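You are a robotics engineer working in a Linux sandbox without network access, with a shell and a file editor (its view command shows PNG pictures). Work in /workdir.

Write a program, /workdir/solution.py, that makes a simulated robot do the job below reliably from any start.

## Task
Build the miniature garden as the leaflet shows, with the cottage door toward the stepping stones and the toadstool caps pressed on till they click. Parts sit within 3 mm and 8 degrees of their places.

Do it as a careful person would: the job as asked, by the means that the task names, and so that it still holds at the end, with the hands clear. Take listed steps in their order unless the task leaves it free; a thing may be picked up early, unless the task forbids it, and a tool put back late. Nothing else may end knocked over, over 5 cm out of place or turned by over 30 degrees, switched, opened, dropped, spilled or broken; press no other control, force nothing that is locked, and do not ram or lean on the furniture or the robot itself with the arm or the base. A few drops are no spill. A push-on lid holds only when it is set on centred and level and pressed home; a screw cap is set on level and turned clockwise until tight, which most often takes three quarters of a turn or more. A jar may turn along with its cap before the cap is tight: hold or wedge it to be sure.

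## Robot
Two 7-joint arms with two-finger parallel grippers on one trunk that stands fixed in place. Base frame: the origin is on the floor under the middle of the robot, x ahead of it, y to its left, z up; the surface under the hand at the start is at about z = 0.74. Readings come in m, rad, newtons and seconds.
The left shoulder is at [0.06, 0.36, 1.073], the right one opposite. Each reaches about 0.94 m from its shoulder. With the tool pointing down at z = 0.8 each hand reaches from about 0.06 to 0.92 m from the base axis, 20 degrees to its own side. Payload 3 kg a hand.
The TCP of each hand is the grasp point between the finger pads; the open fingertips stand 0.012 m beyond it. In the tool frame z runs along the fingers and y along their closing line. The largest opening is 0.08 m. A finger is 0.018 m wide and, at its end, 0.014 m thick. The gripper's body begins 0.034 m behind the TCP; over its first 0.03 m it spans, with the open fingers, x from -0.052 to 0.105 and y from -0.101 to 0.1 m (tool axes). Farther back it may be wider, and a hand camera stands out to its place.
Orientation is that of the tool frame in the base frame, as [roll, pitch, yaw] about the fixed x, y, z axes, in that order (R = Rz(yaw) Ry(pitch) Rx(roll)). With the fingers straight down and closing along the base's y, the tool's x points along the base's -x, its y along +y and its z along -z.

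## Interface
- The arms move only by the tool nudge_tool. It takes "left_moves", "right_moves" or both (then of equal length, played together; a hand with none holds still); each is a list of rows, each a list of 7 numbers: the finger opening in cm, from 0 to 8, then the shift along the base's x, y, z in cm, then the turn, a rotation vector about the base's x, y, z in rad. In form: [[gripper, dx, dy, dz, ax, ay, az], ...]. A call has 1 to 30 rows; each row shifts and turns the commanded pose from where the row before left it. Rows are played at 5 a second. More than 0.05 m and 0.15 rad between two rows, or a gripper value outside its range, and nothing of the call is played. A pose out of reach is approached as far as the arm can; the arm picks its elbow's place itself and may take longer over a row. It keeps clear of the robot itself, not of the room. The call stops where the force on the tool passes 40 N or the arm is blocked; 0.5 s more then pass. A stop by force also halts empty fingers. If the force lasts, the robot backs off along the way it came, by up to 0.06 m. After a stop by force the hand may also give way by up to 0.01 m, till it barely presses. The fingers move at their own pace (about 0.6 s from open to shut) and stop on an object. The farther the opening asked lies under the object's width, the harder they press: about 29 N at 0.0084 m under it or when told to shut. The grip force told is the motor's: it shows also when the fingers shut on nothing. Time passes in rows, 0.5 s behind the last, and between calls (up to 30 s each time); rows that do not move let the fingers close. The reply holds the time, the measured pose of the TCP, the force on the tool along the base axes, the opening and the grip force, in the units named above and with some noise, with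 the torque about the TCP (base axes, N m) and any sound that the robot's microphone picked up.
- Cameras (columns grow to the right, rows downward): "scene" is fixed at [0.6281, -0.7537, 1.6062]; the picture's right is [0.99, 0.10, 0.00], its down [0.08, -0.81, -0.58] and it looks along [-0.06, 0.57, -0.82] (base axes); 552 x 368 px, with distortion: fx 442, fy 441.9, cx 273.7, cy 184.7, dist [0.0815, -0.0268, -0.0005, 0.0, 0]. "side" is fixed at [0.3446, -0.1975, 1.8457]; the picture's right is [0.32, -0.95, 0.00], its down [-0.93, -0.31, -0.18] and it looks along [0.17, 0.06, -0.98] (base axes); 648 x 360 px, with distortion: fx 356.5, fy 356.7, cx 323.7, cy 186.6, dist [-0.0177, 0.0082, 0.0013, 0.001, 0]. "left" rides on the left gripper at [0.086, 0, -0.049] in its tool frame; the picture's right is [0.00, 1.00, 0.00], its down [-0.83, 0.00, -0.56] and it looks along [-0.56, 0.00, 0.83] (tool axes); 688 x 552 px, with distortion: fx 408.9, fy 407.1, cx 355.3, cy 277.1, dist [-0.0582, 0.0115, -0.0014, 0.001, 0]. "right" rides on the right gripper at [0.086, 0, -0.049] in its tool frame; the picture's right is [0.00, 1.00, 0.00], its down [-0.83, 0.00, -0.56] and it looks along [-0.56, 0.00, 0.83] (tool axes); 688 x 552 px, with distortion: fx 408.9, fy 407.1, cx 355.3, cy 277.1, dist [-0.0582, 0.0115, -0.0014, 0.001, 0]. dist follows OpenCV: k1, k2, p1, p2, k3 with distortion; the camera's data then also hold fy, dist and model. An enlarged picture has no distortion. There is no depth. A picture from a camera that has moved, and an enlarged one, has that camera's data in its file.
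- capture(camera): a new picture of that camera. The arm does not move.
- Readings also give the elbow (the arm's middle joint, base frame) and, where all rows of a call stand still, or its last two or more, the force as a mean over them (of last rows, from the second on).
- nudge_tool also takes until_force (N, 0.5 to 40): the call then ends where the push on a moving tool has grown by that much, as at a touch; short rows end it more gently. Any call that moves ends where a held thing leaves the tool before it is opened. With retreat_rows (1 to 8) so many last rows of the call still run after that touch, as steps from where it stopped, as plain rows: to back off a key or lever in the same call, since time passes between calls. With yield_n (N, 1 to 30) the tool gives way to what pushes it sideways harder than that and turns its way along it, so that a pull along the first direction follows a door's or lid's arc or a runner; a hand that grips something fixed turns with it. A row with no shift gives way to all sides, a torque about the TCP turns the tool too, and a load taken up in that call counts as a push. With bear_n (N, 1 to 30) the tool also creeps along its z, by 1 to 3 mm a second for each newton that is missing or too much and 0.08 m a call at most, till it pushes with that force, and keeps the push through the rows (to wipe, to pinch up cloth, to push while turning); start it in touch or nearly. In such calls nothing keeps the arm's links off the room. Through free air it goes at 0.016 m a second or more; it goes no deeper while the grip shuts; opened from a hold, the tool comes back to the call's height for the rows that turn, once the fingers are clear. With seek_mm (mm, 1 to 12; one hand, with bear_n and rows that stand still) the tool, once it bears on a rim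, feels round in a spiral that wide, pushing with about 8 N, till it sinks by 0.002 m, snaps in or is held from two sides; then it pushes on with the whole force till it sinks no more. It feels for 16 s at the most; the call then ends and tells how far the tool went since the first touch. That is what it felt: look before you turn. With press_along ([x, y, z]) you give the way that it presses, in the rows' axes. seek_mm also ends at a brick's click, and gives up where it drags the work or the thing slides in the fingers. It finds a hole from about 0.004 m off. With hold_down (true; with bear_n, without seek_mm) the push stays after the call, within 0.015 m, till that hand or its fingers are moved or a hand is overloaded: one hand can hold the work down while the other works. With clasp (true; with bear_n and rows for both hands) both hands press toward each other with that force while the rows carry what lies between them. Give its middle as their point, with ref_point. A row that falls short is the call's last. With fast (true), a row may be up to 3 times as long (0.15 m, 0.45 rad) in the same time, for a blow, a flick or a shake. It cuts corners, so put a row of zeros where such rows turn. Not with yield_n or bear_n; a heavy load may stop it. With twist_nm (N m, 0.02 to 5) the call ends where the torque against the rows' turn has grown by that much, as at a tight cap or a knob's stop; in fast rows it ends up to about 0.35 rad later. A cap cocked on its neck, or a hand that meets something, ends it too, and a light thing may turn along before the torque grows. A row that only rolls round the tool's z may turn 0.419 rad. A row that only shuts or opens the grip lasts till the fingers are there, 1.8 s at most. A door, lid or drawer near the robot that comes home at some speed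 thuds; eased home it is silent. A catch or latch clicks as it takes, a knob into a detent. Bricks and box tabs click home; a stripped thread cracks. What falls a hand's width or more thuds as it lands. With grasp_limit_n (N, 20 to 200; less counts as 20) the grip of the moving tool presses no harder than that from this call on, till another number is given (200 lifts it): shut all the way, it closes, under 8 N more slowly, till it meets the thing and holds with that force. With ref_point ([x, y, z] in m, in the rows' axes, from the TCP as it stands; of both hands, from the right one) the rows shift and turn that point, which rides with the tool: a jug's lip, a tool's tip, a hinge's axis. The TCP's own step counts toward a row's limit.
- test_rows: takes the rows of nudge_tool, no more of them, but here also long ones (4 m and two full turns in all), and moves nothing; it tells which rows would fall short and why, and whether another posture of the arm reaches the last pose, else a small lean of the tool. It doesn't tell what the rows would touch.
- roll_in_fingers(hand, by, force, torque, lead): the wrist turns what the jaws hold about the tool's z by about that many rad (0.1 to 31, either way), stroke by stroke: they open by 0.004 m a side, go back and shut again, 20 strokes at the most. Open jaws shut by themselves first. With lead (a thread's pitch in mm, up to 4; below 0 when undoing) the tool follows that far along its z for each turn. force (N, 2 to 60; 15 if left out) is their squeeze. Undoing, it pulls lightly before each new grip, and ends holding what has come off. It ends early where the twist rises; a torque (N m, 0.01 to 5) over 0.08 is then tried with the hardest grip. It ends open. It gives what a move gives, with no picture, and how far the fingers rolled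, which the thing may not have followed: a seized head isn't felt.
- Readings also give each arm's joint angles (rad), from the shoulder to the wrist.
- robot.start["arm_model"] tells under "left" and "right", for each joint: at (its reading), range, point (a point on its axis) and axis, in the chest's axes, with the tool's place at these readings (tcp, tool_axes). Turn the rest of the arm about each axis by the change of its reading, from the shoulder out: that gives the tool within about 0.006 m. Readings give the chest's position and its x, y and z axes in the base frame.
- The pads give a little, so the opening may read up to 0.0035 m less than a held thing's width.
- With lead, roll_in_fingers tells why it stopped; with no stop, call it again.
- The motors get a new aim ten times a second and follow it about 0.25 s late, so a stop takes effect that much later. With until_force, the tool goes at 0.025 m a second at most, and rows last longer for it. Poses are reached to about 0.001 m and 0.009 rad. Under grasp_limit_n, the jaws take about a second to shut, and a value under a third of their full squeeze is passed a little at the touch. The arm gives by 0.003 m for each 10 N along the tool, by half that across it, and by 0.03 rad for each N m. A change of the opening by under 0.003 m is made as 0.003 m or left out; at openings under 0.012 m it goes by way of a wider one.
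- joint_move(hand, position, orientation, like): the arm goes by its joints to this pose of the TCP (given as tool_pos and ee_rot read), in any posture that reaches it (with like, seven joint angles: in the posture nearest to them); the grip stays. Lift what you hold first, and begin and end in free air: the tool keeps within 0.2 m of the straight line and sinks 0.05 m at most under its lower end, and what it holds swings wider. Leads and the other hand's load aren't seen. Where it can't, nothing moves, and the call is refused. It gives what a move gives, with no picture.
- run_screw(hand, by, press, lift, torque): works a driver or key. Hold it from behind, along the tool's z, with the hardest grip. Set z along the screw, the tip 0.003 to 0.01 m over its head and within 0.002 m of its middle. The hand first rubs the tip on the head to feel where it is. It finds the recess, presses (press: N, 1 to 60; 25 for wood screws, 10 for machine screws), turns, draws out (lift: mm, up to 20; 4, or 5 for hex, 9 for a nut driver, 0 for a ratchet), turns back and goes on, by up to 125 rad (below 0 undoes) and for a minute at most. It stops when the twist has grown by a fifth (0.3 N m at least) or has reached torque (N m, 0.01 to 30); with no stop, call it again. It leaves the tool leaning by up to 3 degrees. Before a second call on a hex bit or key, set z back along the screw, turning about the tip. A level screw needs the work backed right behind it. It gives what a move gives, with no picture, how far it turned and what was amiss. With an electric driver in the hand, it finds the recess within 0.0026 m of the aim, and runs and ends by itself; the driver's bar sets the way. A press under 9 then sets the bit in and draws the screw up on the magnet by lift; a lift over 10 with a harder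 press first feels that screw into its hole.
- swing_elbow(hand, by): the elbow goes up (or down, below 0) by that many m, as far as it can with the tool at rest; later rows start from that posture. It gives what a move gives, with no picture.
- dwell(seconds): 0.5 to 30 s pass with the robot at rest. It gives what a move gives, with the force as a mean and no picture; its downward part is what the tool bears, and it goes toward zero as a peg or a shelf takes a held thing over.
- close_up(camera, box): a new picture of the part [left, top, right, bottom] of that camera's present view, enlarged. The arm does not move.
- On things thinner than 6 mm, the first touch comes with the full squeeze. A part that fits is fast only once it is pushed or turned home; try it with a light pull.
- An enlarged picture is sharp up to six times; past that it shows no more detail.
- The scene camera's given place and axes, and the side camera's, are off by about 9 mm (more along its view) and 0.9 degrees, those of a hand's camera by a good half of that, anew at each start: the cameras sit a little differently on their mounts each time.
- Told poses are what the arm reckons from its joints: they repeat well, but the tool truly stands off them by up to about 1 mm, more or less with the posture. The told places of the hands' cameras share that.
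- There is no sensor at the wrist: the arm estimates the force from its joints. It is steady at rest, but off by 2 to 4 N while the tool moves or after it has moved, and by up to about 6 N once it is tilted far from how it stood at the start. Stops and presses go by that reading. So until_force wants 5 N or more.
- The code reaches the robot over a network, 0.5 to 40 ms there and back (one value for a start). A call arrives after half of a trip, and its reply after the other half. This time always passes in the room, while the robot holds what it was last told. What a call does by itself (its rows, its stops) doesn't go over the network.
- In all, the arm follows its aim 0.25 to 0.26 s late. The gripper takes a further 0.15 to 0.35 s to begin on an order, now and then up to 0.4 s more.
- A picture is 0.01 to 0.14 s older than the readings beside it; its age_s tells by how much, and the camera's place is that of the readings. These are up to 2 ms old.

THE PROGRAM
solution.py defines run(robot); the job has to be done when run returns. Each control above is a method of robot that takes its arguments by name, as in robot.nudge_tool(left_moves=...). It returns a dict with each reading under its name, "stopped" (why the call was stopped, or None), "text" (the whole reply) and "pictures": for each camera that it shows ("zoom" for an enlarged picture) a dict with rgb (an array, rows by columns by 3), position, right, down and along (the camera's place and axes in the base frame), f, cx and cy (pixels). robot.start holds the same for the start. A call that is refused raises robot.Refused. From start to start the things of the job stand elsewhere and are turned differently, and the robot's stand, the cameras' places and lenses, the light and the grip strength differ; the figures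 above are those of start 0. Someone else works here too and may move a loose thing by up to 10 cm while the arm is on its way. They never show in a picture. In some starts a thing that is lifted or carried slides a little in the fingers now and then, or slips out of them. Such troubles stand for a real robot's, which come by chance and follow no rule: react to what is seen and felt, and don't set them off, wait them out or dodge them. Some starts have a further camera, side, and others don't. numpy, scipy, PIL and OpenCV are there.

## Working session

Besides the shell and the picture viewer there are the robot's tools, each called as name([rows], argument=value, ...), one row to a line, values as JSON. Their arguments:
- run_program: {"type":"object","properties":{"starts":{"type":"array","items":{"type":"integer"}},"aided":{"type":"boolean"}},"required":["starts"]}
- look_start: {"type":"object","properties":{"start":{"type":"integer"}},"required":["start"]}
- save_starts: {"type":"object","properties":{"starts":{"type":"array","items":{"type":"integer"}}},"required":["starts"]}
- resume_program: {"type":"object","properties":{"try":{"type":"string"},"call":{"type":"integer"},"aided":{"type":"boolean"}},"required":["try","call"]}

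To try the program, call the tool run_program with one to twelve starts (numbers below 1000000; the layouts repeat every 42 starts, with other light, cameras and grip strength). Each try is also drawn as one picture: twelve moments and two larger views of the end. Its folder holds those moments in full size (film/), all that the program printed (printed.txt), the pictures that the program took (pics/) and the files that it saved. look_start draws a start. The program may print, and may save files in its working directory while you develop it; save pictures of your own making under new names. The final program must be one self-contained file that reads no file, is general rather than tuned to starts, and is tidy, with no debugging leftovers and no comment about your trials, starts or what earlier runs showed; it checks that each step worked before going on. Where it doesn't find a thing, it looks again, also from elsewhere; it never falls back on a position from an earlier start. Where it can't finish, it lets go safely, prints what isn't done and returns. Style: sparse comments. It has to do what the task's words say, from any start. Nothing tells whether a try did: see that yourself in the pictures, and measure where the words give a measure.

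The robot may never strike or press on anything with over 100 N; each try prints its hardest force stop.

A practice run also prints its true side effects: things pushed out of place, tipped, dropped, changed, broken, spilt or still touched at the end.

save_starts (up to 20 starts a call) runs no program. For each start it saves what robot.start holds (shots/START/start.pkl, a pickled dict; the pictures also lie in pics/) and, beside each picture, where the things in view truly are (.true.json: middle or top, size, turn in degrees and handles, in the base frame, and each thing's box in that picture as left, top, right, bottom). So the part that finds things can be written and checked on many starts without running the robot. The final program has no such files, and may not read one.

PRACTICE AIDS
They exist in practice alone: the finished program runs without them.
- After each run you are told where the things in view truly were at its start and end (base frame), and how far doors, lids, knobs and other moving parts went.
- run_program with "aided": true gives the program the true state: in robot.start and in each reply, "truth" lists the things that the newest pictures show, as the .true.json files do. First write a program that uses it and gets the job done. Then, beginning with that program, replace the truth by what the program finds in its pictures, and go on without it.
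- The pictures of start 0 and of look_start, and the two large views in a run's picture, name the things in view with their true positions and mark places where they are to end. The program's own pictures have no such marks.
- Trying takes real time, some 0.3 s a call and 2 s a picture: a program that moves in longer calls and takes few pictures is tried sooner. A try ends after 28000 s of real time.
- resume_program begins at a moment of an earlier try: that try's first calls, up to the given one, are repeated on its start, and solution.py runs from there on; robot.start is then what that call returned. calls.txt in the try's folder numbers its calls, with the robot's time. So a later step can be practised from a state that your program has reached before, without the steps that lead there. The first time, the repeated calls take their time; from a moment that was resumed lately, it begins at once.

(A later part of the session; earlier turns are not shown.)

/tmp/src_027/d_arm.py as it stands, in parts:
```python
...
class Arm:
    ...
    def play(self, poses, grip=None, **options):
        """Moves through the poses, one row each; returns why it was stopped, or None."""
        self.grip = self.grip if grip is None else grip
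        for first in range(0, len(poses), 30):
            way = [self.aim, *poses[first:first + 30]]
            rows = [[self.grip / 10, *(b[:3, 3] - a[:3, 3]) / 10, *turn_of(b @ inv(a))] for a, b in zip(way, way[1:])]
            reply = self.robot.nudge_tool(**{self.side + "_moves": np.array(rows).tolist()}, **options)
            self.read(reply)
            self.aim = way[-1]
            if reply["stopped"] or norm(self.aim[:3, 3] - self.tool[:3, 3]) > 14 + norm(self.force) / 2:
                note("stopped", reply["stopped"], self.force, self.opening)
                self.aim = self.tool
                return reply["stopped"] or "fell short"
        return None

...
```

```bash
cd /workdir; sed -n 268,312p src/h_job.py; cat dev/shim.py; cat dev/replay.py; cat dev/build.py; ls dev
```

```text
        plan = self.choose([p for p in parts if p.sure],
                           lambda arm, room, grasp, _: self.seating(arm, room, step, grasp.tool, grasp.release)[0])
        if plan is None:
            for part in parts:
                if part is not measured:
                    self.look_closely(part)
            plan = self.choose(parts, lambda arm, room, grasp, budget: self.righting(arm, room, kind, grasp, budget))
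        plan = plan or next(filter(None, map(self.choose_pinch, parts)), None)
        if plan is None:
            raise Mishap(f"the {kind.name} cannot be grasped")
        self.pick(*plan)
        return plan[0]

    def confirm(self, part, views):
        world = self.world
        if world.refit(part, views, part.kind.play(part.T, 2.5)) < (0.6 if world.was_refuted(part) < 2 else 0.45):
            world.parts.remove(part)
            world.refuted.append(part)
            raise Mishap(f"the {part.kind.name} is not where it was", part.middle())

    def look_closely(self, part):
        arm = min(self.arms, key=lambda arm: norm(part.middle() - arm.chain.shoulder))
        self.confirm(part, [arm.look(part.around(15)) for _ in self.circle(arm, part.middle(), ((170, 0, 0), (170, 60, 0)))])

    def pick(self, arm, part, grasp):
        world, kind, tool = self.world, part.kind, part.T @ grasp.tool
        up = part.T[:3, 2] if tilt_of(part.T) < LEANING else UP
        way = grasp.way or [up * 28, standoff(tool, RISE)[:3, 3] - tool[:3, 3]]
        self.travel(arm, shifted(tool, way[-1]), grasp.opening if grasp.way else max(grasp.opening, 40))
        if grasp.way:
            arm.enter(shifted(tool, way[1]))
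        planned = part.T
        self.confirm(part, [arm.look(part.around(10))])
        tool = shifted(tool, carry(part.T @ inv(planned), tool[:3, 3]) - tool[:3, 3]) if grasp.way else part.T @ grasp.tool
        room = world.room(part, leeway=1)
        tool = shifted(tool, UP * max(0, 1.5 - room.gap([tool], grasp.opening)[0]))
        if np.isinf(tightness(*room.judge(arm.chain, [tool, shifted(tool, way[0])], grasp.opening))).any():
            self.measured = part
            raise Mishap(f"the {kind.name} needs another grasp")
        arm.enter(shifted(tool, way[0]), grasp.opening)
        arm.glide(tool, step=4, until_force=8)
        arm.set_grip(0)
        note("grip", arm.opening, grasp.width, arm.force, arm.tool[:3, 3] - tool[:3, 3])
        world.parts.remove(part)
        if arm.opening < 1.5 if grasp.way else abs(arm.opening + 1 - grasp.width) > 2.5:


# ---------------------------------------------------------------- development only
import time as _time, pickle as _pickle, traceback as _tb
np.set_printoptions(precision=2, suppress=True, linewidth=200)
_LOG, _N, _F = [], [0], []


def note(*words, views=(), part=None, edges=None, world=None):
    if not _F:
        _F.append(open("notes.txt", "w"))
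    print(_N[0], *[round(float(w), 2) if isinstance(w, (float, np.floating)) else w for w in words], file=_F[0], flush=True)
    if world is not None:
        _pickle.dump({**vars(world), "parts": [(p.kind.name, p.T, p.step) for p in world.parts]}, open("world.pkl", "wb"))
    for v in views[-1:]:
        fn, T = (part[0].edges, part[1]) if part else edges
        im = v.rgb.copy()
        pts = carry(T, fn(carry(inv(T), v.eye))[0])
        for q in v.project(pts[v.unhidden(pts)]):
            cv2.circle(im, (int(np.clip(q[0], -99, 999) * 8), int(np.clip(q[1], -99, 999) * 8)), 7, (255, 0, 255), -1, cv2.LINE_AA, 3)
        cv2.imwrite("dbg_%03d_%s.jpg" % (_N[0], str(words[0])), im[::-1, ::-1, ::-1])


class _Rec:
    def __init__(self, robot):
        self._r, self.start, self.Refused = robot, robot.start, robot.Refused

    def __getattr__(self, name):
        def call(**k):
            _N[0] += 1
            r = getattr(self._r, name)(**k)
            _LOG.append((name, k, {**r, "pictures": {c: {**p, "rgb": None} for c, p in r.get("pictures", {}).items()}}))
            return r
        return call


def _verdict(rec):
    th = rec.capture(camera="scene")["truth"]
    th = th["things"] if isinstance(th, dict) else th
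    P = lambda t: pose((t["centre"][0] * 1000, t["centre"][1] * 1000, t["foot_top_z"][0] * 1000), yaw=rad(t["yaw"]))
    base, bad, worst = [P(t) for t in th if t["name"] == "garden base"][0], [], np.zeros(3)
    for kind, seat, _ in STEPS[:14]:
        c = [(inv(base @ pose(seat)) @ P(t), t["tilt"]) for t in th if t["name"] == kind.name]
        if not c:
            bad.append(kind.name + " unseen")
            continue
        o, tilt = min(c, key=lambda o: norm(o[0][:3, 3]))
        e = np.array([norm(o[:2, 3]), abs(o[2, 3]), max(tilt, abs(deg(wrap(yaw_of(o), kind.period))) if kind.keyed else 0)])
        if (e > (3, 3, 8)).any():
            bad.append(f"{kind.name} {e.round()}")
        else:
            worst = np.maximum(worst, e)
    print("VERDICT", bad[:3] or "ok", len(bad), worst)


_run = run


def run(robot):
    t = _time.time()
    try:
        rec = _Rec(robot)
        _run(rec)
        if "truth" in robot.start:
            _verdict(rec)
    except Exception:
        print(_tb.format_exc()[-700:])
    finally:
        print("real time", round(_time.time() - t), "cpu", round(_time.process_time()))
        _pickle.dump((robot.start, _LOG), open("log.pkl", "wb"))
# offline replay of a recorded survey
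from rec import *
src(globals(),'a b c d e f g h'); KINDS=list(dict.fromkeys(k for k,_,_ in STEPS))
import sys,time
def load_world(run):
    d=pickle.load(open(f'/workdir/runs/{run}/world.pkl','rb')); w=World(); K={k.name:k for k in KINDS}
    w.__dict__.update(d); w.parts=[Part(K[n],T) for n,T,s in d['parts']]
    if not isinstance(w.clutter,list): w.clutter=[]
    if w.mat.shape!=Ground.XY.shape[:2]: w.mat=np.pad(w.mat,((0,0),(0,Ground.XY.shape[1]-w.mat.shape[1])))
    return w
def job_of(run):
    st,L=load_run(run)
    class R: start=st
    j=Job(R); j.world=load_world(run)
    for a in j.arms: a.aim=a.tool=a.rest
    return j
def resurvey(run,verbose=False):
    st,L=load_run(run); V={'right':[],'left':[]}
    for n,a,r in L:
        if n=='capture' and len(V[a['camera']])<9: V[a['camera']].append(r['pictures'][a['camera']])
        if len(V['left'])==9: break
    class R: start=st
    j=Job(R)
    def mk(arm,p):
        v=View(p); v.tool=v.told@inv(LENS); v.blockers=[(fingers_shape(80,5),v.tool)]; return v
    j.overlook=lambda arm,*a: [mk(arm,V[arm.side].pop(0)) for _ in range(4)]
    j.watch=lambda arm,*a: [mk(arm,V[arm.side].pop(0))] if V[arm.side] else []
    j.survey(); return j
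if __name__=='__main__':
    for run in sys.argv[1:]:
        def note(*w,**k):
            if w[0] in('calibrated','leaflet'): print(*[round(float(x),2) if isinstance(x,(float,np.floating)) else x for x in w],end=' | ')
        t=time.time(); j=resurvey(run); w=j.world; s=int(run.split('start')[1])
        miss=[(t_['name'],t_['centre'][:2]) for t_ in truth(s) if any(t_['name']==k.name for k in KINDS) and not any(p.kind.name==t_['name'] and norm(p.T[:2,3]-np.array(t_['centre'][:2])*1000)<4 for p in w.parts)]
        print('\n  =>',run,len(w.parts),miss,[len(c) for c in w.clutter],round(time.time()-t))
        pickle.dump({**vars(w),"parts":[(p.kind.name,p.T,p.step) for p in w.parts]},open(f'/workdir/runs/{run}/world.pkl','wb'))
def cached(run):
    V,d=pickle.load(open(f'/workdir/runs/{run}/sv.pkl','rb')); w=World(); w.__dict__.update(d); views=[]
    for rgb,valid,f,c,told,T in V:
        v=View.__new__(View); v.rgb,v.valid,v.f,v.centre,v.told,v.T=rgb,valid,f,c,told,T; v.size=np.array(rgb.shape[1::-1]); v.blockers=[(fingers_shape(80,1.0),told@inv(LENS))]; views.append(v)
    return w,views
def true_parts(s):
    K={k.name:k for k in KINDS}
    return [Part(K[t['name']],pose((*np.array(t['centre'][:2])*1000,740),yaw=rad(t['yaw']))) for t in truth(s) if t['name'] in K]
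import re
def mounts(run):
    out={}; base0=None
    for l in open(f'/workdir/runs/{run}/notes.txt'):
        if ' calibrated ' in l:
            side=l.split()[2]; v=[np.array(x.split(),float) for x in re.findall(r'\[([^\]]*)\]',l)]
            off=np.r_[0,0,740-v[0][2]] if base0 is None else base0-v[0]
            if base0 is None: base0=v[0]+off
            out[side]=(pose(v[1],turn(v[2]/1000)),off)
    return out
def views_of(run,calls,L=None):
    L=L or load_run(run)[1]; M=mounts(run); V=[]
    for n in calls:
        name,k,r=L[n-1]
        if name in('capture','close_up') and k['camera'] in M:
            v=View(pic(L,n),*M[k['camera']]); v.tool=v.told@inv(LENS); v.blockers=[(fingers_shape(next(x[2][k['camera']+'_opening'] for x in L[:n][::-1] if k['camera']+'_opening' in x[2])*1000,1.0),v.tool)]; V.append(v)
    return V
def world_at(run,step):
    w=load_world(run)
    for s in range(step):
        p=w.loose(STEPS[s][0])[0]; p.T=w.seat(s); p.step=s
    w.parts.remove(w.loose(STEPS[step][0])[-1]); return w
def draw(v,kind,T,pad=50,scale=3):
    c=v.project(carry(T,kind.shape.middle)); r=kind.shape.radius*v.f/norm(T[:3,3]-v.eye)*1.6
    k=150/r; M=np.array([[k,0,150-k*c[0]],[0,k,150-k*c[1]]]); i=cv2.warpAffine(v.rgb,M,(300,300),flags=cv2.INTER_CUBIC)
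    for q in v.project(carry(T,kind.edges(carry(inv(T),v.eye))[0]))[::2]: cv2.circle(i,tuple((q*k+M[:,2]).round().astype(int).tolist()),1,(255,0,255),-1)
    return i[::-1,::-1]
import sys,glob,re,ast
src=''.join(open(f).read() for f in sorted(glob.glob('/workdir/src/*.py')))
if 'final' in sys.argv:
    lines=src.split('\n'); drop=set()
    for n in ast.walk(ast.parse(src)):
        if isinstance(n,ast.Expr) and isinstance(n.value,ast.Call) and getattr(n.value.func,'id','')=='note': drop|=set(range(n.lineno-1,n.end_lineno))
    src='\n'.join(l for i,l in enumerate(lines) if i not in drop)
else:
    src+=open('/workdir/dev/shim.py').read()
    for f in sys.argv[1:]: src+=open(f).read()
compile(src,'solution.py','exec')
open('/workdir/solution.py','w').write(src); print(len(src.split('\n')),'lines')
ba0.py
build.py
cal0.pkl
calls.py
ed.py
errs.py
feas.py
lib0.py
lint.py
meas.py
mk_sv.py
mounts.pkl
old_job.py
parts0.py
pinches.py
rec.py
replay.py
shim.py
short.py
stat.py
stat2.py
stat3.py
sv.py
t1.py
t_body.py
t_c15.py
t_c18.py
t_cal.py
t_col.py
t_det.py
t_det2.py
t_det3.py
t_f8.py
t_false.py
t_far.py
t_far2.py
t_far3.py
t_far4.py
t_far5.py
t_hard.py
t_hard2.py
t_hard3.py
t_hard4.py
t_hue.py
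t_lens.py
t_lie.py
t_load.py
t_m15.py
t_new.py
t_out.py
t_pass.py
t_pass2.py
t_pass3.py
t_plan.py
t_probe.py
t_probe2.py
t_r14.py
t_route.py
t_stem.py
t_tilt.py
t_ver.py
t_weak.py
util.py
x_drop.py
x_pinch.py
x_probe.py
x_survey.py
```

View /workdir/runs/027_start34/film.png

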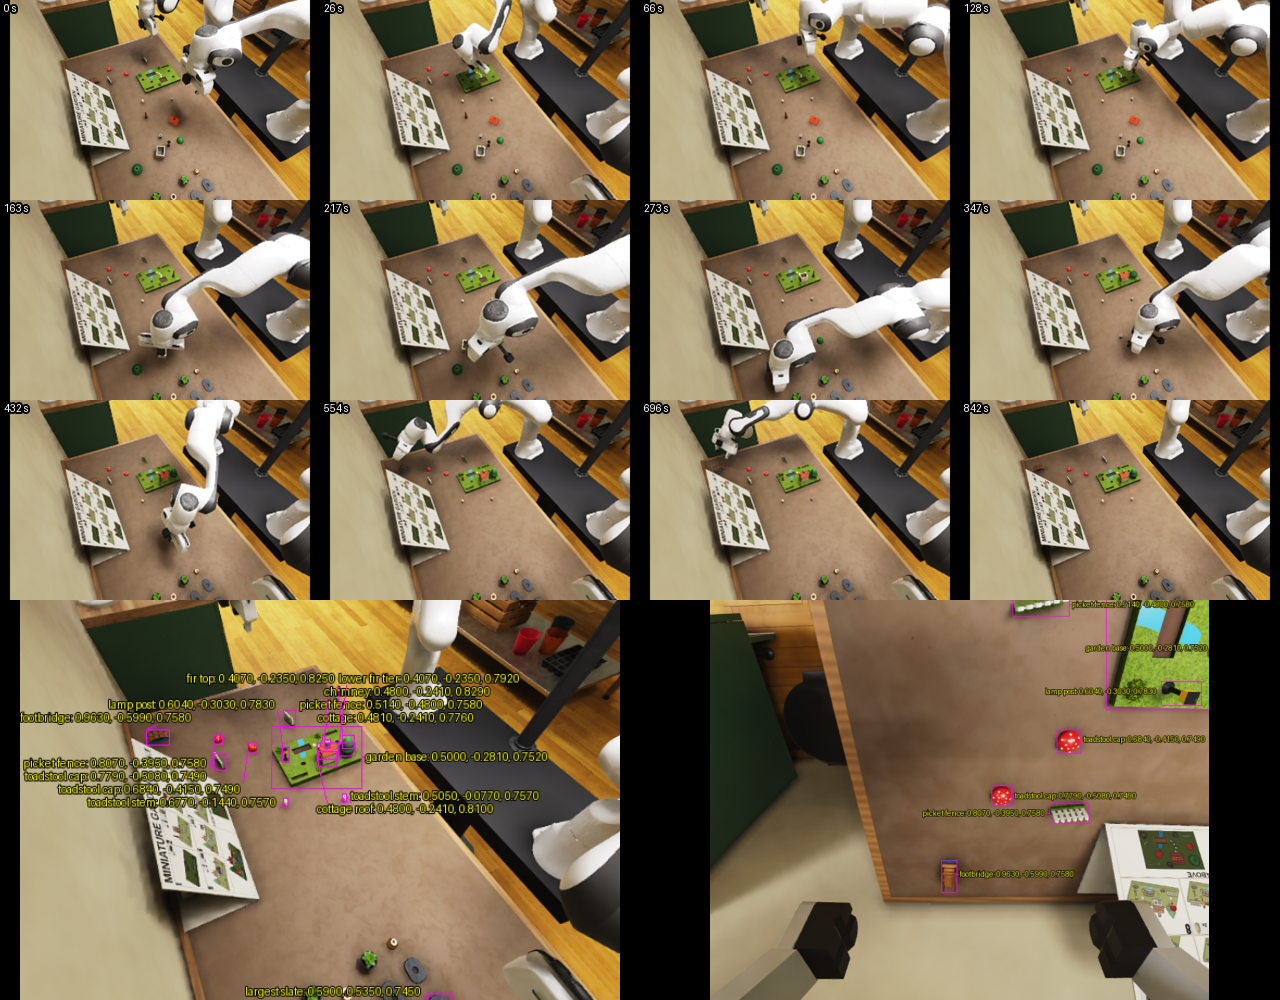

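```bash
cd /workdir; cat dev/x_survey.py; cat dev/rec.py; cat src/b_kit.py; ls shots | tr '\n' ' '
```

```text
def _build(self):
    self.base, self.leaflet, parts = true_world(self.robot)
    self.parts = [Part(kind, T) for kind, T in parts]
    for arm in self.arms:
        views = []
        for x, y, z in ((520, 450, 1120), (720, 430, 1080), (680, 100, 1100), (520, 130, 1120)):
            self.travel(arm, pose((x, y * arm.sign, z), hand_rot(0, rad(15))))
            views.append(arm.look())
        self.calibrate(arm, views[2:])
Job.build = _build
import pickle,glob,os,numpy as np,cv2
from PIL import Image
from util import montage,truth,start
class Lazy(dict):
    def __getitem__(s,k):
        if k=='rgb': return np.array(Image.open(dict.__getitem__(s,'path')).convert('RGB'))
        return dict.__getitem__(s,k)
def load_run(d):
    d=d if d.startswith('/') else '/workdir/runs/'+d
    st,L=pickle.load(open(d+'/log.pkl','rb'))
    files=[f for f in sorted(glob.glob(d+'/pics/*.png'),key=lambda f:int(os.path.basename(f).split('_')[0])) if not os.path.basename(f).startswith('000')]
    k=0
    for n,a,r in L:
        for c in list(r['pictures']):
            assert files[k].endswith(c+'.png'),(files[k],c)
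            r['pictures'][c]=Lazy(r['pictures'][c],path=files[k]); k+=1
    return st,L
def pic(L,n): return list(L[n-1][2]['pictures'].values())[0]
im=lambda p:np.array(Image.open(p if p.startswith('/') else '/workdir/runs/'+p).convert('RGB'))
def src(g,names='a b c d e f g'):
    for n in names.split():
        for f in sorted(glob.glob(f'/workdir/src/{n}_*.py')): exec(compile(open(f).read(),f,'exec'),g)
    g.setdefault('note',lambda *a,**k:None); np.set_printoptions(precision=2,suppress=True,linewidth=200)


# ---------------------------------------------------------------- the kit

LAWN, FLOOR = 17.0, 10.0
HOLES = [(-94, 45), (-92, -15), (58, 22), (104, -20)]
SLOTS = [(-20, 40, 49, 41), (35, -40, 67, 27), (-88, -66, 57, 13), (92, 66, 57, 13)]
STONES = [(-20, 8), (-26, -8), (-22, -24), (-12, -39)]
BUSHES = [(22, 68, 12), (-41, -69, 12), (108, -64, 15)]


def scalloped(profile, material):
    rings = [(ring(out, z, 12), ring(dent, z, 12, np.pi / 12), z) for out, dent, z in profile]
    return [Solid([p for out, dent, z in rings for p in (out[k], dent[k], dent[k - 1], (0, 0, z))], material)
            for k in range(12)]


def cottage_solids():
    arch = [(-10 + 7 * np.cos(a), 31.3 + 4.5 * np.sin(a)) for a in np.linspace(0, np.pi, 7)]
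    solids = [box(pm(24), pm(20), (1, 12), "grey"), box(pm(23), pm(19), (0, 1), "grey"),
              prism([(-17, 12), (-3, 12)] + arch, (-20.6, -20), 1, "door"),
              box(pm(6, 11), (-20.5, -20), (26, 38.5), "yellow")]
    for s in (-1, 1):
        solids += [box(pm(23.95), (s * 19.95, s * 16.4), (12, 51.7), "cream"),
                   box((s * 23.95, s * 20.4), pm(19.95), (12, 51.7), "cream"),
                   box((s * 24, s * 24.5), pm(6), (26, 38.5), "yellow")]
    return solids


def roof_solids():
    gable = [(-25, 7.1), (25, 7.1), (-25, 11), (25, 11), (0, 30.9)]
    solids = [box(pm(20), pm(16), (0, 7.1), "tile")]
    for s in (-1, 1):
        solids += [prism(gable, (s * 5.75, s * 26.95), 0, "tile"),
                   prism([(s * 25, 7.1), (s * 25, 11), (s * 5.75, 7.1), (s * 5.75, 26.3)], pm(5.75), 0, "tile")]
    return solids


def bridge_solids():
    def rail(x):
        return 33.5 - 6.5 * (x / 27) ** 2

    def deck(x):
        return 20.4 - 9.4 * (x / 33) ** 2

    planks, rails = np.linspace(-33, 33, 10), np.linspace(-28.3, 28.3, 7)
    solids = [box(pm(33), pm(13), (1, 7.5), "blue"), box(pm(32), pm(12), (0, 1), "blue")]
    solids += [prism([(x, deck(x) - d) for x in ends for d in (0, 2.6)], pm(13), 1, "plank")
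               for ends in zip(planks, planks[1:])]
    for y in pm(11.5):
        solids += [box(pm(1.45, x), pm(1.45, y), (deck(x) - 1, rail(x)), "rail") for x in (-26, -9, 9, 26)]
        solids += [Solid([(x, y + u, rail(x) + v) for x in ends for u, v, _ in ring(1.55, 0, 10)], "rail")
                   for ends in zip(rails, rails[1:])]
    return solids


def fence_solids():
    solids = [box(pm(28), pm(6), (1, 7.5), "grass"), box(pm(27), pm(5), (0, 1), "grass")]
    solids += [prism([(x - 3, 7.5), (x + 3, 7.5), (x - 3, 33.5), (x + 3, 33.5), (x, 37.4)], pm(1.9), 1, "white")
               for x in (np.arange(6) - 2.5) * 9.6]
    return solids + [box(pm(24), pm(0.9), pm(1.5, z), "white") for z in (15, 28)]


class Kind:
    """A kind of part.

    period: the turn after which it looks the same (0: round); keyed: whether its turn matters in the garden.
    entry: how far it sinks from first touch to its seat.
    grips: (directions of the closing line in degrees, width, height of the pads, least height of the fingertips,
    shifts across, penalty).
    """

    def __init__(self, name, solids, period, keyed, entry, grips):
        self.name, self.shape, self.keyed, self.entry, self.grips = name, Shape(solids), keyed, entry, grips
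        self.period = rad(period)
        self.cloud = skin(self.shape, 4.0)
        self.span = norm(self.shape.points[:, :2], axis=1).max()
        cells = np.mgrid[tuple(slice(a + 0.7, b, 1.5) for a, b in zip(self.shape.low, self.shape.high))].reshape(3, -1).T
        self.weight = cells[self.shape.distance(cells) < 0].mean(0)
        self.tipping = np.arctan2(self.shape.points[self.shape.points[:, 2] < 0.1, 1].max(), self.weight[2])

    def edges(self, eye):
        return outline(self.shape, eye, 0.8)

    def bounds(self, margin):
        return np.c_[self.shape.low - margin, self.shape.high + margin]

    def play(self, T, slack):
        """How far a loose part at T may be off in each of its six freedoms, if it is slack mm off along the table."""
        swing = min(slack / self.span, 0.15)
        if tilt_of(T) < 0.01:
            return slack, slack, 0.3, 1e-4, 1e-4, swing if self.period else 1e-4
        return slack, slack, 0.7, 0.03, 0.03, swing

    def turns(self):
        """The turns about its axis with which it may be set in."""
        return np.arange(0, 6.28, self.period if self.keyed else rad(10))

    def rests(self):
        """The poses other than upright in which it can lie on a level floor, its middle over the origin."""
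        planes, found = Solid(self.shape.points, "").planes, {}
        for plane in sorted(planes, key=lambda p: -p[:3] @ self.weight - p[3]):
            foot = self.weight - plane[:3] * (plane[:3] @ self.weight + plane[3])
            side = np.arctan2(plane[1], plane[0]) % self.period if self.keyed and abs(plane[2]) < 0.95 else 0
            key = round(np.arccos(-plane[2]) / 0.5), round(side / 0.8) % max(round(self.period / 0.8), 1)
            if key[0] and key not in found and (planes[:, :3] @ foot + planes[:, 3]).max() < 0.05:
                R = Rotation.align_vectors([-UP], [plane[:3]])[0].as_matrix()
                found[key] = pose((*(-R @ self.shape.middle)[:2], -plane[3]), R)
        return list(found.values())


def skin(shape, spacing):
    """Points spread over the convex hull of a shape."""
    points = [shape.points[ConvexHull(shape.points).vertices]]
    for a, b, c in shape.points[ConvexHull(shape.points).simplices]:
        n = int(max(norm(b - a), norm(c - a), norm(c - b)) / spacing * 2) + 1
        u, v = np.nonzero(np.add.outer(np.arange(n + 1), np.arange(n + 1)) <= n)
        points.append(a + np.outer(u, b - a) / n + np.outer(v, c - a) / n)
    points = np.vstack(points)
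    return points[np.unique((points / spacing).round(), axis=0, return_index=True)[1]]


ANY, SQUARE, ACROSS, ALONG = range(0, 360, 10), range(0, 360, 90), (90, 270), (0, 180)
TRUNK = Kind("fir trunk", [lathe([(7, 0), (8, 1), (8, 8), (7.5, 30)], "bark"),
                           lathe([(4, 30), (4, 66), (2.5, 68)], "bark")],
             0, False, 7.5, [(ANY, 8, 41, 32, (0,), 0)])
COTTAGE = Kind("cottage", cottage_solids(), 360, True, 7.5,
               [(ACROSS, 40, 30, 9, (0,), 0), (ALONG, 48, 30, 9, (0,), 0.3),
                (ACROSS, 40, 41, 9, (0,), 1.5), (ALONG, 48, 43, 9, (0,), 1.5)])
TIER = Kind("lower fir tier", scalloped([(26.9, 25.1, 0), (26.9, 25.1, 8.8), (12, 12, 23.8)], "darkfir")
            + [lathe([(4.5, 23), (4.5, 23.82)], "black")],
            30, False, 38, [(range(15, 360, 30), 52, 10.5, 2, (0,), 0)])
ROOF = Kind("cottage roof", roof_solids(), 180, True, 7,
            [(ALONG, 54, 13, 3, (0,), 0), (ALONG, 54, 19, 3, (0,), 1.5), (ACROSS, 50, 11.5, 3, (0,), 3)])
TOP = Kind("fir top", scalloped([(19.65, 18.5, 0), (19.65, 18.6, 8.3), (10.4, 10.2, 20)], "fir")
           + [lathe([(10.4, 20), (0.1, 41.8)], "fir", 24)],
           30, False, 14, [(range(15, 360, 30), 38, 10.5, 2, (0,), 0)])
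CHIMNEY = Kind("chimney", [square([(8.6, 0), (10.6, 1), (10.6, 29.1)], "grey"),
                           square([(14, 29.1), (14, 37.7)], "stone"), lathe([(3.8, 37), (3.8, 37.8)], "black")],
               90, True, 16, [(SQUARE, 14, 28, 19, (0,), 0)])
LAMP = Kind("lamp post", [lathe([(7, 0), (8, 1), (8, 9), (3, 14)], "black"), lathe([(3, 14), (3, 44.5)], "black"),
                          square([(12.6, 44.5), (12.6, 58)], "yellow"), square([(14.9, 58), (2.8, 66)], "black")],
            90, True, 7.5, [(SQUARE, 13, 46, 30, (0,), 0)])
BRIDGE = Kind("footbridge", bridge_solids(), 180, True, 7.5,
              [(ACROSS, 26, 21, 10, (0,), 0), (ACROSS, 26, 26.5, 10, (0,), 1), (ALONG, 66, 9, 0, (0,), 10)])
FENCE = Kind("picket fence", fence_solids(), 180, True, 7.5,
             [(ACROSS, 4, 19, 10, (0, -19, 19), 0), (ACROSS, 4, 26, 10, (0, -19, 19), 1.5),
              (ALONG, 54, 20, 10, (0,), 3), (ALONG, 54, 25, 10, (0,), 5), (ALONG, 56, 8, -0.5, (0,), 10)])
STEM = Kind("toadstool stem", [lathe([(7, 0), (8, 1), (8, 9)], "cream"), lathe([(8, 9), (8.5, 14.3), (6, 28)], "cream"),
                               lathe([(3, 28), (3, 33), (1.8, 34.8)], "cream")],
            0, False, 7.5, [(ANY, 17, 18.5, 9.5, (0,), 0), (ANY, 16, 2, -12, (0,), 5)])
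CAP = Kind("toadstool cap", [lathe([(16, 0), (16, 8.8), (14.2, 12), (11.1, 15.3), (6, 17.6), (0.5, 18.5)], "red")],
           0, False, 7, [(ANY, 32, 10.5, 2, (0,), 0)])

TOADSTOOL = Kind("toadstool", STEM.shape.solids[:2] + [Solid(CAP.shape.points + UP * 28, "red")],
                 0, False, 7.5, [(ANY, 32, 38.5, 30, (0,), 0)])

# The leaflet's order: kind, seat in the base's frame, and the earlier step that it rests on.
# The last two steps take the place of a stem's and a cap's once these have clicked together.
STEPS = [(TRUNK, (-94, 45, FLOOR), None), (COTTAGE, (-20, 40, FLOOR), None),
         (TIER, (-94, 45, 40), 0), (ROOF, (-20, 40, 55), 1),
         (TOP, (-94, 45, 64), 0), (CHIMNEY, (-20, 40, 70), 3),
         (LAMP, (104, -20, FLOOR), None), (BRIDGE, (35, -40, FLOOR), None),
         (FENCE, (-88, -66, FLOOR), None), (FENCE, (92, 66, FLOOR), None),
         (STEM, (-92, -15, FLOOR), None), (STEM, (58, 22, FLOOR), None),
         (CAP, (-92, -15, 38), 10), (CAP, (58, 22, 38), 11),
         (TOADSTOOL, (-92, -15, FLOOR), None), (TOADSTOOL, (58, 22, FLOOR), None)]

SLAB = Shape([box(pm(130), pm(85), (0, LAWN), "grass")])
SHRUBS = Shape([Solid(np.vstack([ring(r + 1, LAWN, 10), ring(r, LAWN + 7, 10), ring(r / 2, LAWN + 11, 10)]) + (x, y, 0),
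                      "grass") for x, y, r in BUSHES])
BASE_CLOUD = np.vstack([ring(r * k, LAWN + h, 10) + (x, y, 0) for x, y, r in BUSHES for k, h in ((1, 1), (0.5, 6))])

# The leaflet's frame: on the table under the middle of its front edge, x pointing behind it.
BOARD = Shape([prism([(0, 5), (4, 2.5), (148.5, 262.2), (152.5, 259.7)], pm(210), 1, "white")])
STAND = Shape([box((2, 200), pm(210), (0, 4), "white"), prism([(4, 4), (200, 4), (120, 205)], pm(8), 1, "white")])
LEAFLET_CLOUD = np.vstack([skin(Shape([s]), 8.0) for s in BOARD.solids + STAND.solids])
0 1 10 11 12 13 14 15 16 17 18 19 2 3 4 5 6 7 8 9 
```

```bash
cd /workdir; awk 'NR>=222' runs/027_start34/calls.txt | tr '\n' ';' | sed 's/ s / /g; s/nudge_tool/N/g; s/close_up/Z/g; s/capture/C/g'; echo; ls runs/027_start34/pics | grep png | tail -60 | tr '\n' ' '; cat dev/util.py; cat src/d_arm.py
```

```text
222 518.7 N;223 518.8 Z;224 554.3 N;225 559.0 N;226 559.0 Z;227 560.8 N;228 562.3 N;229 564.8 N;230 567.0 N;231 572.7 N;232 579.0 N;233 579.0 C;234 581.3 N;235 581.3 C;236 585.0 N;237 585.0 C;238 617.5 N;239 617.6 Z;240 618.6 N;241 618.6 Z;242 628.5 N;243 628.6 Z;244 631.4 N;245 631.5 Z;246 644.7 N;247 644.7 Z;248 647.6 N;249 647.7 Z;250 660.8 N;251 660.8 Z;252 663.8 N;253 663.8 Z;254 676.7 N;255 676.8 Z;256 679.7 N;257 679.8 Z;258 693.2 N;259 693.2 Z;260 696.2 N;261 696.2 Z;262 709.7 N;263 709.7 Z;264 712.8 N;265 712.8 Z;266 725.2 N;267 725.2 Z;268 728.2 N;269 728.2 Z;270 741.5 N;271 741.6 Z;272 744.5 N;273 744.6 Z;274 756.7 N;275 756.7 Z;276 759.7 N;277 759.7 Z;278 773.5 N;279 773.5 Z;280 776.5 N;281 776.5 Z;282 790.1 N;283 790.2 Z;284 793.1 N;285 793.1 Z;286 806.6 N;287 806.6 Z;288 809.7 N;289 809.8 Z;290 823.5 N;291 823.5 Z;292 826.5 N;293 826.5 Z;294 840.7 N;295 841.7 N;
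155_zoom.png 160_zoom.png 162_zoom.png 163_zoom.png 172_zoom.png 174_zoom.png 180_zoom.png 182_zoom.png 183_zoom.png 192_zoom.png 194_zoom.png 200_zoom.png 202_zoom.png 203_zoom.png 204_zoom.png 213_zoom.png 216_zoom.png 222_zoom.png 226_right.png 227_zoom.png 235_zoom.png 238_zoom.png 243_zoom.png 248_right.png 250_right.png 253_right.png 256_zoom.png 258_zoom.png 262_zoom.png 269_right.png 271_right.png 274_right.png 277_zoom.png 279_zoom.png 281_zoom.png 283_zoom.png 285_zoom.png 287_zoom.png 290_zoom.png 292_zoom.png 294_zoom.png 296_zoom.png 298_zoom.png 301_zoom.png 303_zoom.png 305_zoom.png 307_zoom.png 309_zoom.png 312_zoom.png 314_zoom.png 316_zoom.png 318_zoom.png 320_zoom.png 322_zoom.png 325_zoom.png 327_zoom.png 329_zoom.png 331_zoom.png 333_zoom.png 335_zoom.png import json,glob,pickle,numpy as np,cv2
from PIL import Image
def truth(s):
    th={}
    for f in glob.glob(f'/workdir/shots/{s}/pics/*.true.json'):
        for t in json.load(open(f))['things']:
            th[(t['name'],tuple(t['centre']))]=t
    return list(th.values())
def start(s): return pickle.load(open(f'/workdir/shots/{s}/start.pkl','rb'))
def load(path):
    p=json.load(open(path.replace('.png','.json'))); p['rgb']=np.array(Image.open(path).convert('RGB')); return p
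def project(p,X):
    X=np.asarray(X,float); d=X-np.array(p['position'])
    z=d@np.array(p['along']); x=d@np.array(p['right'])/z; y=d@np.array(p['down'])/z
    if 'dist' in p:
        k1,k2,p1,p2,k3=p['dist']; r2=x*x+y*y; g=1+k1*r2+k2*r2*r2+k3*r2**3
        x,y=x*g+2*p1*x*y+p2*(r2+2*x*x), y*g+p1*(r2+2*y*y)+2*p2*x*y
    return np.stack([p['f']*x+p['cx'],p.get('fy',p['f'])*y+p['cy']],-1)
def ortho(p,c,yaw,z,w,h,res):
    u=(np.arange(int(w/res))+.5)*res-w/2; v=h/2-(np.arange(int(h/res))+.5)*res
    U,V=np.meshgrid(u,v); cs,sn=np.cos(yaw),np.sin(yaw)
    X=np.stack([c[0]+cs*U-sn*V,c[1]+sn*U+cs*V,np.full_like(U,z)],-1)
    q=project(p,X).astype(np.float32)
    return cv2.remap(p['rgb'],q[...,0],q[...,1],cv2.INTER_LINEAR)
def montage(ims,n,path):
    h=max(i.shape[0] for i in ims); w=max(i.shape[1] for i in ims)
    M=np.zeros((h*((len(ims)+n-1)//n),w*n,3),np.uint8)
    for k,i in enumerate(ims):
        if i.ndim==2: i=np.dstack([i]*3)
        M[k//n*h:k//n*h+i.shape[0],k%n*w:k%n*w+i.shape[1]]=i
    Image.fromarray(M).save(path)


# ---------------------------------------------------------------- arms

DOWN = np.diag([-1.0, 1.0, -1.0])
LENS = pose((86, 0, -49), np.array([[0, 1, 0], [-0.8273, 0, -0.5618], [-0.5618, 0, 0.8273]]).T)
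LENS[:3, :3] = Rotation.from_matrix(LENS[:3, :3]).as_matrix()
PAD_AHEAD = 3.6
PAD = np.array(list(itertools.product(np.linspace(-7.5, 7.5, 6), [0], PAD_AHEAD + np.linspace(-7.5, 7.5, 6))))
# Boxes in the right tool's frame (x, y, z ranges); a finger's y counts outward from its pad's face.
FINGER = np.array([[pm(9), (0, 14), (-5, 12)], [pm(10), (8, 21), (-14, -5)], [pm(10.5), (13, 26.5), (-34, -14)]])
BODY = np.array([[pm(21), pm(103), (-60, -34)], [pm(27), pm(105), (-128, -60)], [(-53, -20), pm(18), (-81, -43)],
                 [(78, 112), pm(14), (-81, -46)], [(20, 85), pm(7), (-98, -66)],
                 [pm(46), pm(33), (-260, -90)], [pm(33), pm(46), (-260, -90)], [pm(30), (-92, 0), (-158, -110)]])


def hand_rot(yaw, pitch=0.0, roll=0.0):
    """Fingers down, turned by yaw; pitch swings them about their closing line, toward the camera's side if above 0."""
    return turn(UP * yaw) @ turn((roll, 0, 0)) @ turn((0, pitch, 0)) @ DOWN


def corners(boxes):
    return np.array([p for b in boxes for p in itertools.product(*b)], float)


def box_distance(points, boxes):
    best = np.full(points[0].shape, np.inf, np.float32)
    for b in np.asarray(boxes, np.float32):
        squared = sum(np.maximum(abs(p - (lo + hi) / 2) - (hi - lo) / 2, 0) ** 2 for p, (lo, hi) in zip(points, b))
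        np.minimum(best, squared, out=best)
    return np.sqrt(best)


def hand_distance(points, opening, boxes):
    """The least distance of points in the tool's frame from the fingers and the boxes."""
    x, y, z = points.T.astype(np.float32)
    return min(box_distance((x, y, z), boxes).min(), box_distance((x, abs(y) - np.float32(opening / 2), z), FINGER).min())


def hand_cloud(opening, boxes):
    """Points spread over the fingers and the boxes."""
    finger = FINGER + [[0], [opening / 2], [0]]
    pieces = [(b, 3.0) for b in (*finger, *finger * [[1], [-1], [1]])] + [(b, 8.0) for b in boxes]
    return np.vstack([skin(Shape([box(*b, "")]), spacing) for b, spacing in pieces])


def fingertips(tools, opening):
    """The corners of both fingertips, for each tool pose."""
    tools = np.array(tools)
    tips = corners([[pm(8), (0, 14), (-5, 12)]]) + np.multiply.outer(np.broadcast_to(opening, len(tools)), [[0, 0.5, 0]])
    return np.hstack([tips, tips * (1, -1, 1)]) @ tools[:, :3, :3].transpose(0, 2, 1) + tools[:, None, :3, 3]


def fingers_shape(opening, swell=0.0):
    half, solids = opening / 2, []
    for s in (-1, 1):
        solids += [box(pm(9 + swell), (s * (half - swell), s * (half + 14.5 + swell)), (-5.5 - swell, 12.3 + swell), "black"),
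                   prism([(s * (half + y), z) for y, z in ((7 - swell, -4), (15 + swell, -4), (19 - swell, -23),
                                                           (27 + swell, -23))], pm(10.5 + swell), 0, "white"),
                   box(pm(10.5 + swell), (s * (half + 13 - swell), s * (half + 27 + swell)), (-36, -22), "white")]
    return Shape(solids)


class Chain:
    """The kinematics of one arm, for many poses at once; balked: poses that the arm has failed to get to."""

    def __init__(self, model, chest):
        self.rest, self.limits = np.array(model["at"]), np.array(model["range"])
        self.points = carry(chest, np.array(model["point"]) * 1000)
        self.axes = unit(np.array(model["axis"])) @ chest[:3, :3].T
        axes = Rotation.from_matrix(np.array(model["tool_axes"]).T).as_matrix()
        self.tool = chest @ pose(np.array(model["tcp"]) * 1000, axes)
        self.shoulder, self.sense = self.points[0], np.sign(self.axes[0, 2])
        self.body, self.balked = np.sort(BODY * [[1], [self.sense], [1]]), []

    def forward(self, q):
        R, t = np.tile(np.eye(3), (len(q), 1, 1)), np.zeros((len(q), 3))
        points, axes = [], []
        for point, axis, angle in zip(self.points, self.axes, (q - self.rest).T):
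            points.append(R @ point + t)
            axes.append(R @ axis)
            R = R @ turn(np.outer(angle, axis))
            t = points[-1] - R @ point
        return R @ self.tool[:3, :3], R @ self.tool[:3, 3] + t, np.stack(points, 1), np.stack(axes, 1)

    def split(self, tools):
        """Bearing from the shoulder, lean of the tool, and its turn as the last joint would have to make it."""
        wrist = tools[:, :3, 3] - 210 * tools[:, :3, 2] - self.shoulder
        bearing = np.arctan2(wrist[:, 1], wrist[:, 0])
        z = tools[:, :3, 2]
        lean = unit(np.cross(-UP, z)) * np.arccos(np.clip(-z[:, 2:], -1, 1))
        x = np.einsum("nji,nj->ni", turn(lean), tools[:, :3, 0])
        middle = bearing - self.sense * self.limits[6].mean()
        return bearing, lean, middle + wrap(np.arctan2(-x[:, 1], -x[:, 0]) - middle)

    def solve(self, tools):
        """Joint angles with the elbow up, and the slack to their limits, a straight elbow or wrist, and the other arm."""
        bearing, _, yaw = self.split(tools)
        q = np.tile([0, 0.4, 0, 1.8, 0, 0.9, 0], (len(tools), 1))
        q[:, 0], q[:, 6] = self.sense * bearing, self.sense * (bearing - yaw)
        ease = np.array([1, 1, 0.15, 1, 1, 1, 1])
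        for _ in range(25):
            R, p, points, axes = self.forward(q)
            miss = np.c_[(tools[:, :3, 3] - p) / 300, Rotation.from_matrix(tools[:, :3, :3] @ R.transpose(0, 2, 1)).as_rotvec()]
            J = np.concatenate([np.cross(axes, p[:, None] - points) / 300, axes], 2) * ease[:, None]
            step = ease * (J @ np.linalg.solve(J.transpose(0, 2, 1) @ J + 1e-3 * np.eye(6), miss[..., None]))[..., 0]
            q += step / np.maximum(1, abs(step).max(1, keepdims=True) / 0.4)
            q[:, 3] = np.maximum(q[:, 3], 0.5)
        slack = np.minimum(q - self.limits[:, 0], self.limits[:, 1] - q).min(1) - 0.08
        hand = corners(self.body) @ tools[:, :2, :3].transpose(0, 2, 1) + tools[:, None, :2, 3]
        apart = norm(hand - self.shoulder[:2] * (1, -1), axis=2).min(1) / 150 - 1
        slack = np.min([slack, q[:, 3] - 0.58, 2 * (q[:, 5] * np.cos(q[:, 4]) - 0.12), apart], axis=0)
        balks = sum(distances(tools, T) < 40 for T in self.balked)
        return q, np.where((norm(miss, axis=1) < 0.004) & (balks < 2), slack, -1)

    def balls(self, q):
        """Centres of the balls, 55 mm in radius, that cover the wrist and the forearm."""
        _, _, points, axes = self.forward(q)
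        wrist, elbow, side = points[:, 5], points[:, 3], axes[:, 5]
        along = [wrist + (elbow - wrist) * k for k in (0, 0.2, 0.4)]
        return np.stack([*(p + s * side for p in along for s in (0, 65 * self.sense)), elbow, (wrist + elbow) / 2], 1)

    def between(self, a, b, spacing, angle):
        """Poses from a (left out) to b, turning the way round that the last joint allows."""
        _, lean, yaw = self.split(np.array([a, b]))
        swing = abs(yaw[1] - yaw[0]) + norm(lean[1] - lean[0])
        n = int(max(norm(b[:3, 3] - a[:3, 3]) / spacing, swing / angle)) + 1
        return [pose(a[:3, 3] + k * (b[:3, 3] - a[:3, 3]),
                     turn(lean[0] + k * (lean[1] - lean[0])) @ hand_rot(yaw[0] + k * (yaw[1] - yaw[0])))
                for k in np.arange(1, n + 1) / n]


class Mishap(Exception):
    """Something is not as planned; the step is begun again. where: a place that needs a fresh look."""

    def __init__(self, what, where=None):
        super().__init__(what)
        self.where = where


class Impasse(Exception):
    """The job cannot be finished."""


class Arm:
    """One arm with its hand and camera.

    aim is the commanded pose, tool the measured one, trail the way by which it came from free air; held is the pose
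    of the part in the tool's frame, lens that of the camera as it is told, and mount takes it to the true one;
    offset takes what the arm tells into the frame that both arms share; tint is the mat's colour in this camera.
    """

    def __init__(self, robot, side):
        start = robot.start
        chest = pose(np.array(start["chest position"]) * 1000, np.array(start["chest axes"]).T)
        self.robot, self.side, self.sign = robot, side, 1 if side == "left" else -1
        self.chain = Chain(start["arm_model"][side], chest)
        self.rest = pose((600, 560 * self.sign, 1100), hand_rot(0))
        self.lens, self.mount, self.offset, self.bias, self.gaps = LENS, np.eye(4), np.zeros(3), np.zeros(3), []
        self.part, self.grasp, self.held, self.attitude = None, None, None, None
        self.grip, self.heard, self.misses, self.tint = 80.0, "", 0, np.zeros(3)
        self.read(start)
        self.aim, self.trail = self.tool, []

    def read(self, reply):
        rot = Rotation.from_euler("xyz", reply[self.side + "_ee_rot"]).as_matrix()
        self.tool = pose(np.array(reply[self.side + "_tool_pos"]) * 1000 + self.bias, rot)
        self.opening = reply[self.side + "_opening"] * 1000
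        self.force = np.array(reply[self.side + "_ft_force"])
        self.joints = np.array(reply[self.side + "_joint angles"])
        self.elbow = np.array(reply[self.side + "_elbow"]) * 1000
        self.heard += str(reply.get("heard", ""))

    def bearing(self, place):
        return np.arctan2(*(place - self.chain.shoulder)[1::-1])

    def rebias(self, by):
        self.bias, self.tool, self.aim = self.bias + by, shifted(self.tool, by), shifted(self.aim, by)

    def reconcile(self, camera):
        """Splits the gaps between the told places of camera and tool into a bias of the readings and a shift of the lens."""
        gap = camera[:3, 3] - (self.tool @ LENS)[:3, 3] + self.bias - self.offset
        self.gaps.append(np.c_[np.eye(3), camera[:3, :3], gap])
        rows = np.vstack([*self.gaps, 0.1 * np.eye(6, 7)])
        self.rebias(np.linalg.lstsq(rows[:, :6], rows[:, 6], rcond=None)[0][:3] + self.offset - self.bias)
        self.lens = inv(self.tool) @ camera

    def play(self, poses, grip=None, **options):
        """Moves through the poses, one row each; returns why it was stopped, or None."""
        self.grip = self.grip if grip is None else grip
        for first in range(0, len(poses), 30):
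            way = [self.aim, *poses[first:first + 30]]
            rows = [[self.grip / 10, *(b[:3, 3] - a[:3, 3]) / 10, *turn_of(b @ inv(a))] for a, b in zip(way, way[1:])]
            reply = self.robot.nudge_tool(**{self.side + "_moves": np.array(rows).tolist()}, **options)
            self.read(reply)
            self.aim = way[-1]
            if reply["stopped"] or norm(self.aim[:3, 3] - self.tool[:3, 3]) > 14 + norm(self.force) / 2:
                note("stopped", reply["stopped"], self.force, self.opening)
                self.aim = self.tool
                return reply["stopped"] or "fell short"
        return None

    def settle(self):
        """Takes part of what is left between aim and tool in free air as drift of the aim."""
        gap = np.r_[self.tool[:3, 3] - self.aim[:3, 3], turn_of(self.tool @ inv(self.aim))]
        self.aim = twisted(self.aim, gap * (0.3 if norm(gap[:3]) < 2 else 1), self.aim[:3, 3])

    def raise_elbow(self):
        """Brings the arm back toward the posture for which its way is planned."""
        q, _ = self.chain.solve(self.tool[None])
        if norm(self.chain.forward(q)[2][0, 3] - self.elbow) > 70:
            note("swing", self.joints, q[0])
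            self.read(self.robot.swing_elbow(hand=self.side, by=0.2))
            self.aim = self.tool
            self.play([self.aim] * 2)

    def line(self, *goals, step=12, grip=None, **options):
        poses, last = [], self.aim
        for goal in goals:
            poses += [last] * bool(poses) + self.chain.between(last, goal, step, 0.06)
            last = goal
        return self.play(poses + [last] * (not options), grip, **options)

    def glide(self, *goals, **options):
        stopped = self.line(*goals, **options)
        if stopped:
            raise Mishap(f"the {self.side} arm was stopped: {stopped}", self.tool[:3, 3])
        self.settle()

    def enter(self, goal, grip=None):
        """Goes on into a narrow place."""
        self.glide(goal, step=12 if grip else 5, grip=grip, **({} if grip else {"until_force": 10}))
        self.trail.append(goal)

    def bear(self, goal, force, step=2):
        """Goes toward the goal till the hand pushes with the force."""
        stopped = self.line(goal, step=step, until_force=force)
        if self.part is not None and (self.opening < 1.5 or "left the tool" in str(stopped)):
            raise Mishap(f"the {self.part.kind.name} left the hand")

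    def press(self, tool, force):
        """Pushes straight down at a tool pose, harder and harder, till something snaps or the force is reached."""
        for _ in range(7):
            if "snap" in self.heard or self.force[2] > force:
                break
            drift = (self.tool[:3, 3] - tool[:3, 3]) * (1, 1, 0)
            self.bear(shifted(self.aim, -0.6 * drift - UP * np.clip((force - self.force[2]) / 3, 2, 5)), 20, 1.5)
            note("press", self.tool[:3, 3] - tool[:3, 3], self.force, self.heard)

    def set_grip(self, grip):
        return self.play([self.aim] * 5, grip)

    def load(self):
        """The box in the tool's frame that the held part fills."""
        if self.part is None:
            return None
        points = carry(self.held, self.part.kind.cloud)
        return np.c_[points.min(0), points.max(0)]

    def cloud(self):
        """Points spread over the hand, its load and the forearm."""
        boxes = self.chain.body if self.part is None else [*self.chain.body, self.load()]
        sphere = np.vstack([ring(55 * np.cos(a), 55 * np.sin(a), 16) for a in np.linspace(-1.4, 1.4, 8)])
        balls = self.chain.balls(self.joints[None])[0]
        return np.vstack([carry(self.tool, hand_cloud(self.opening, boxes)), *(balls[:, None] + sphere)])

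    def parked(self):
        return norm(self.aim - self.rest) < 20

    def look(self, points=None):
        """A picture from the hand's camera, enlarged round the points if there are any."""
        if points is None:
            picture = self.robot.capture(camera=self.side)["pictures"][self.side]
        else:
            whole = View(self.robot.start["pictures"][self.side])
            whole.T = self.tool @ self.lens @ self.mount
            pixels = np.clip(whole.project(points), 0, whole.size)
            half = whole.size / 2 * np.clip((np.ptp(pixels, axis=0) / whole.size).max() * 1.1, 0.17, 1)
            middle = np.clip((pixels.min(0) + pixels.max(0)) / 2, half, whole.size - half)
            frame = np.r_[middle - half, middle + half].astype(int).tolist()
            picture = self.robot.close_up(camera=self.side, box=frame)["pictures"]["zoom"]
        view = View(picture, self.mount, self.offset)
        self.reconcile(view.told)
        view.tool, view.tint = self.tool, self.tint
        view.blockers = [(fingers_shape(max(self.opening, 0), 1.0 if self.mount[:3, 3].any() else 5.0), view.tool)]
        if self.part is not None:
            view.blockers.append((self.part.kind.shape, view.tool @ self.held))
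        return view

    def find_load(self):
        """Sees how the part sits between the fingers, where it may have slid and swung; returns whether it was found."""
        kind, now = self.part.kind, self.tool @ self.held
        around = carry(now, corners([kind.bounds(4)]))
        view, unmoved = self.look(around), [(0, 0, aside) for aside in (0, -1.2, 1.2)]
        share, held = self.fit_load(view, unmoved, 1)
        if share < 0.86:
            view = self.look(np.vstack([carry(now, corners([kind.bounds(12)])), around - UP * 28]))
            guesses = itertools.product((0, 8, 16, 24), (0, -0.25, 0.25, -0.5, 0.5, -0.8, 0.8), [0])
            near, far = self.fit_load(view, unmoved, 1), self.fit_load(view, guesses, 2)
            share, held = far if far[0] > max(near[0] + 0.03, 0.72) else near
        note("held", held[:3, 3] - self.held[:3, 3], deg(turn_of(held @ inv(self.held))), "tilt", deg(tilt_of(view.tool @ held)), share, views=[view], part=(kind, view.tool @ held))
        if share > 0.65:
            self.held = held
        return share > 0.65

    def fit_load(self, view, guesses, slack):
        """The best fit, as share and pose in the tool's frame, from guesses of the part's slide, swing and shift aside."""
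        kind, pads, results = self.part.kind, carry(view.tool, (0, 0, PAD_AHEAD)), []
        spread = np.array([1.5 * slack, 0.5, slack, 0.01, 0.04 * slack, 0.015])
        del view.blockers[1:]
        for slide, swing, aside in guesses:
            T = twisted(shifted(view.tool @ self.held, -UP * slide), np.kron((aside, swing), view.tool[:3, 1]), pads)
            T, share = fit([view], kind.edges, T, pads, kind.shape.radius, spread, view.tool[:3, :3])
            results.append((share, inv(view.tool) @ T))
            if share > 0.92:
                break
        return max(results, key=lambda result: result[0])
```

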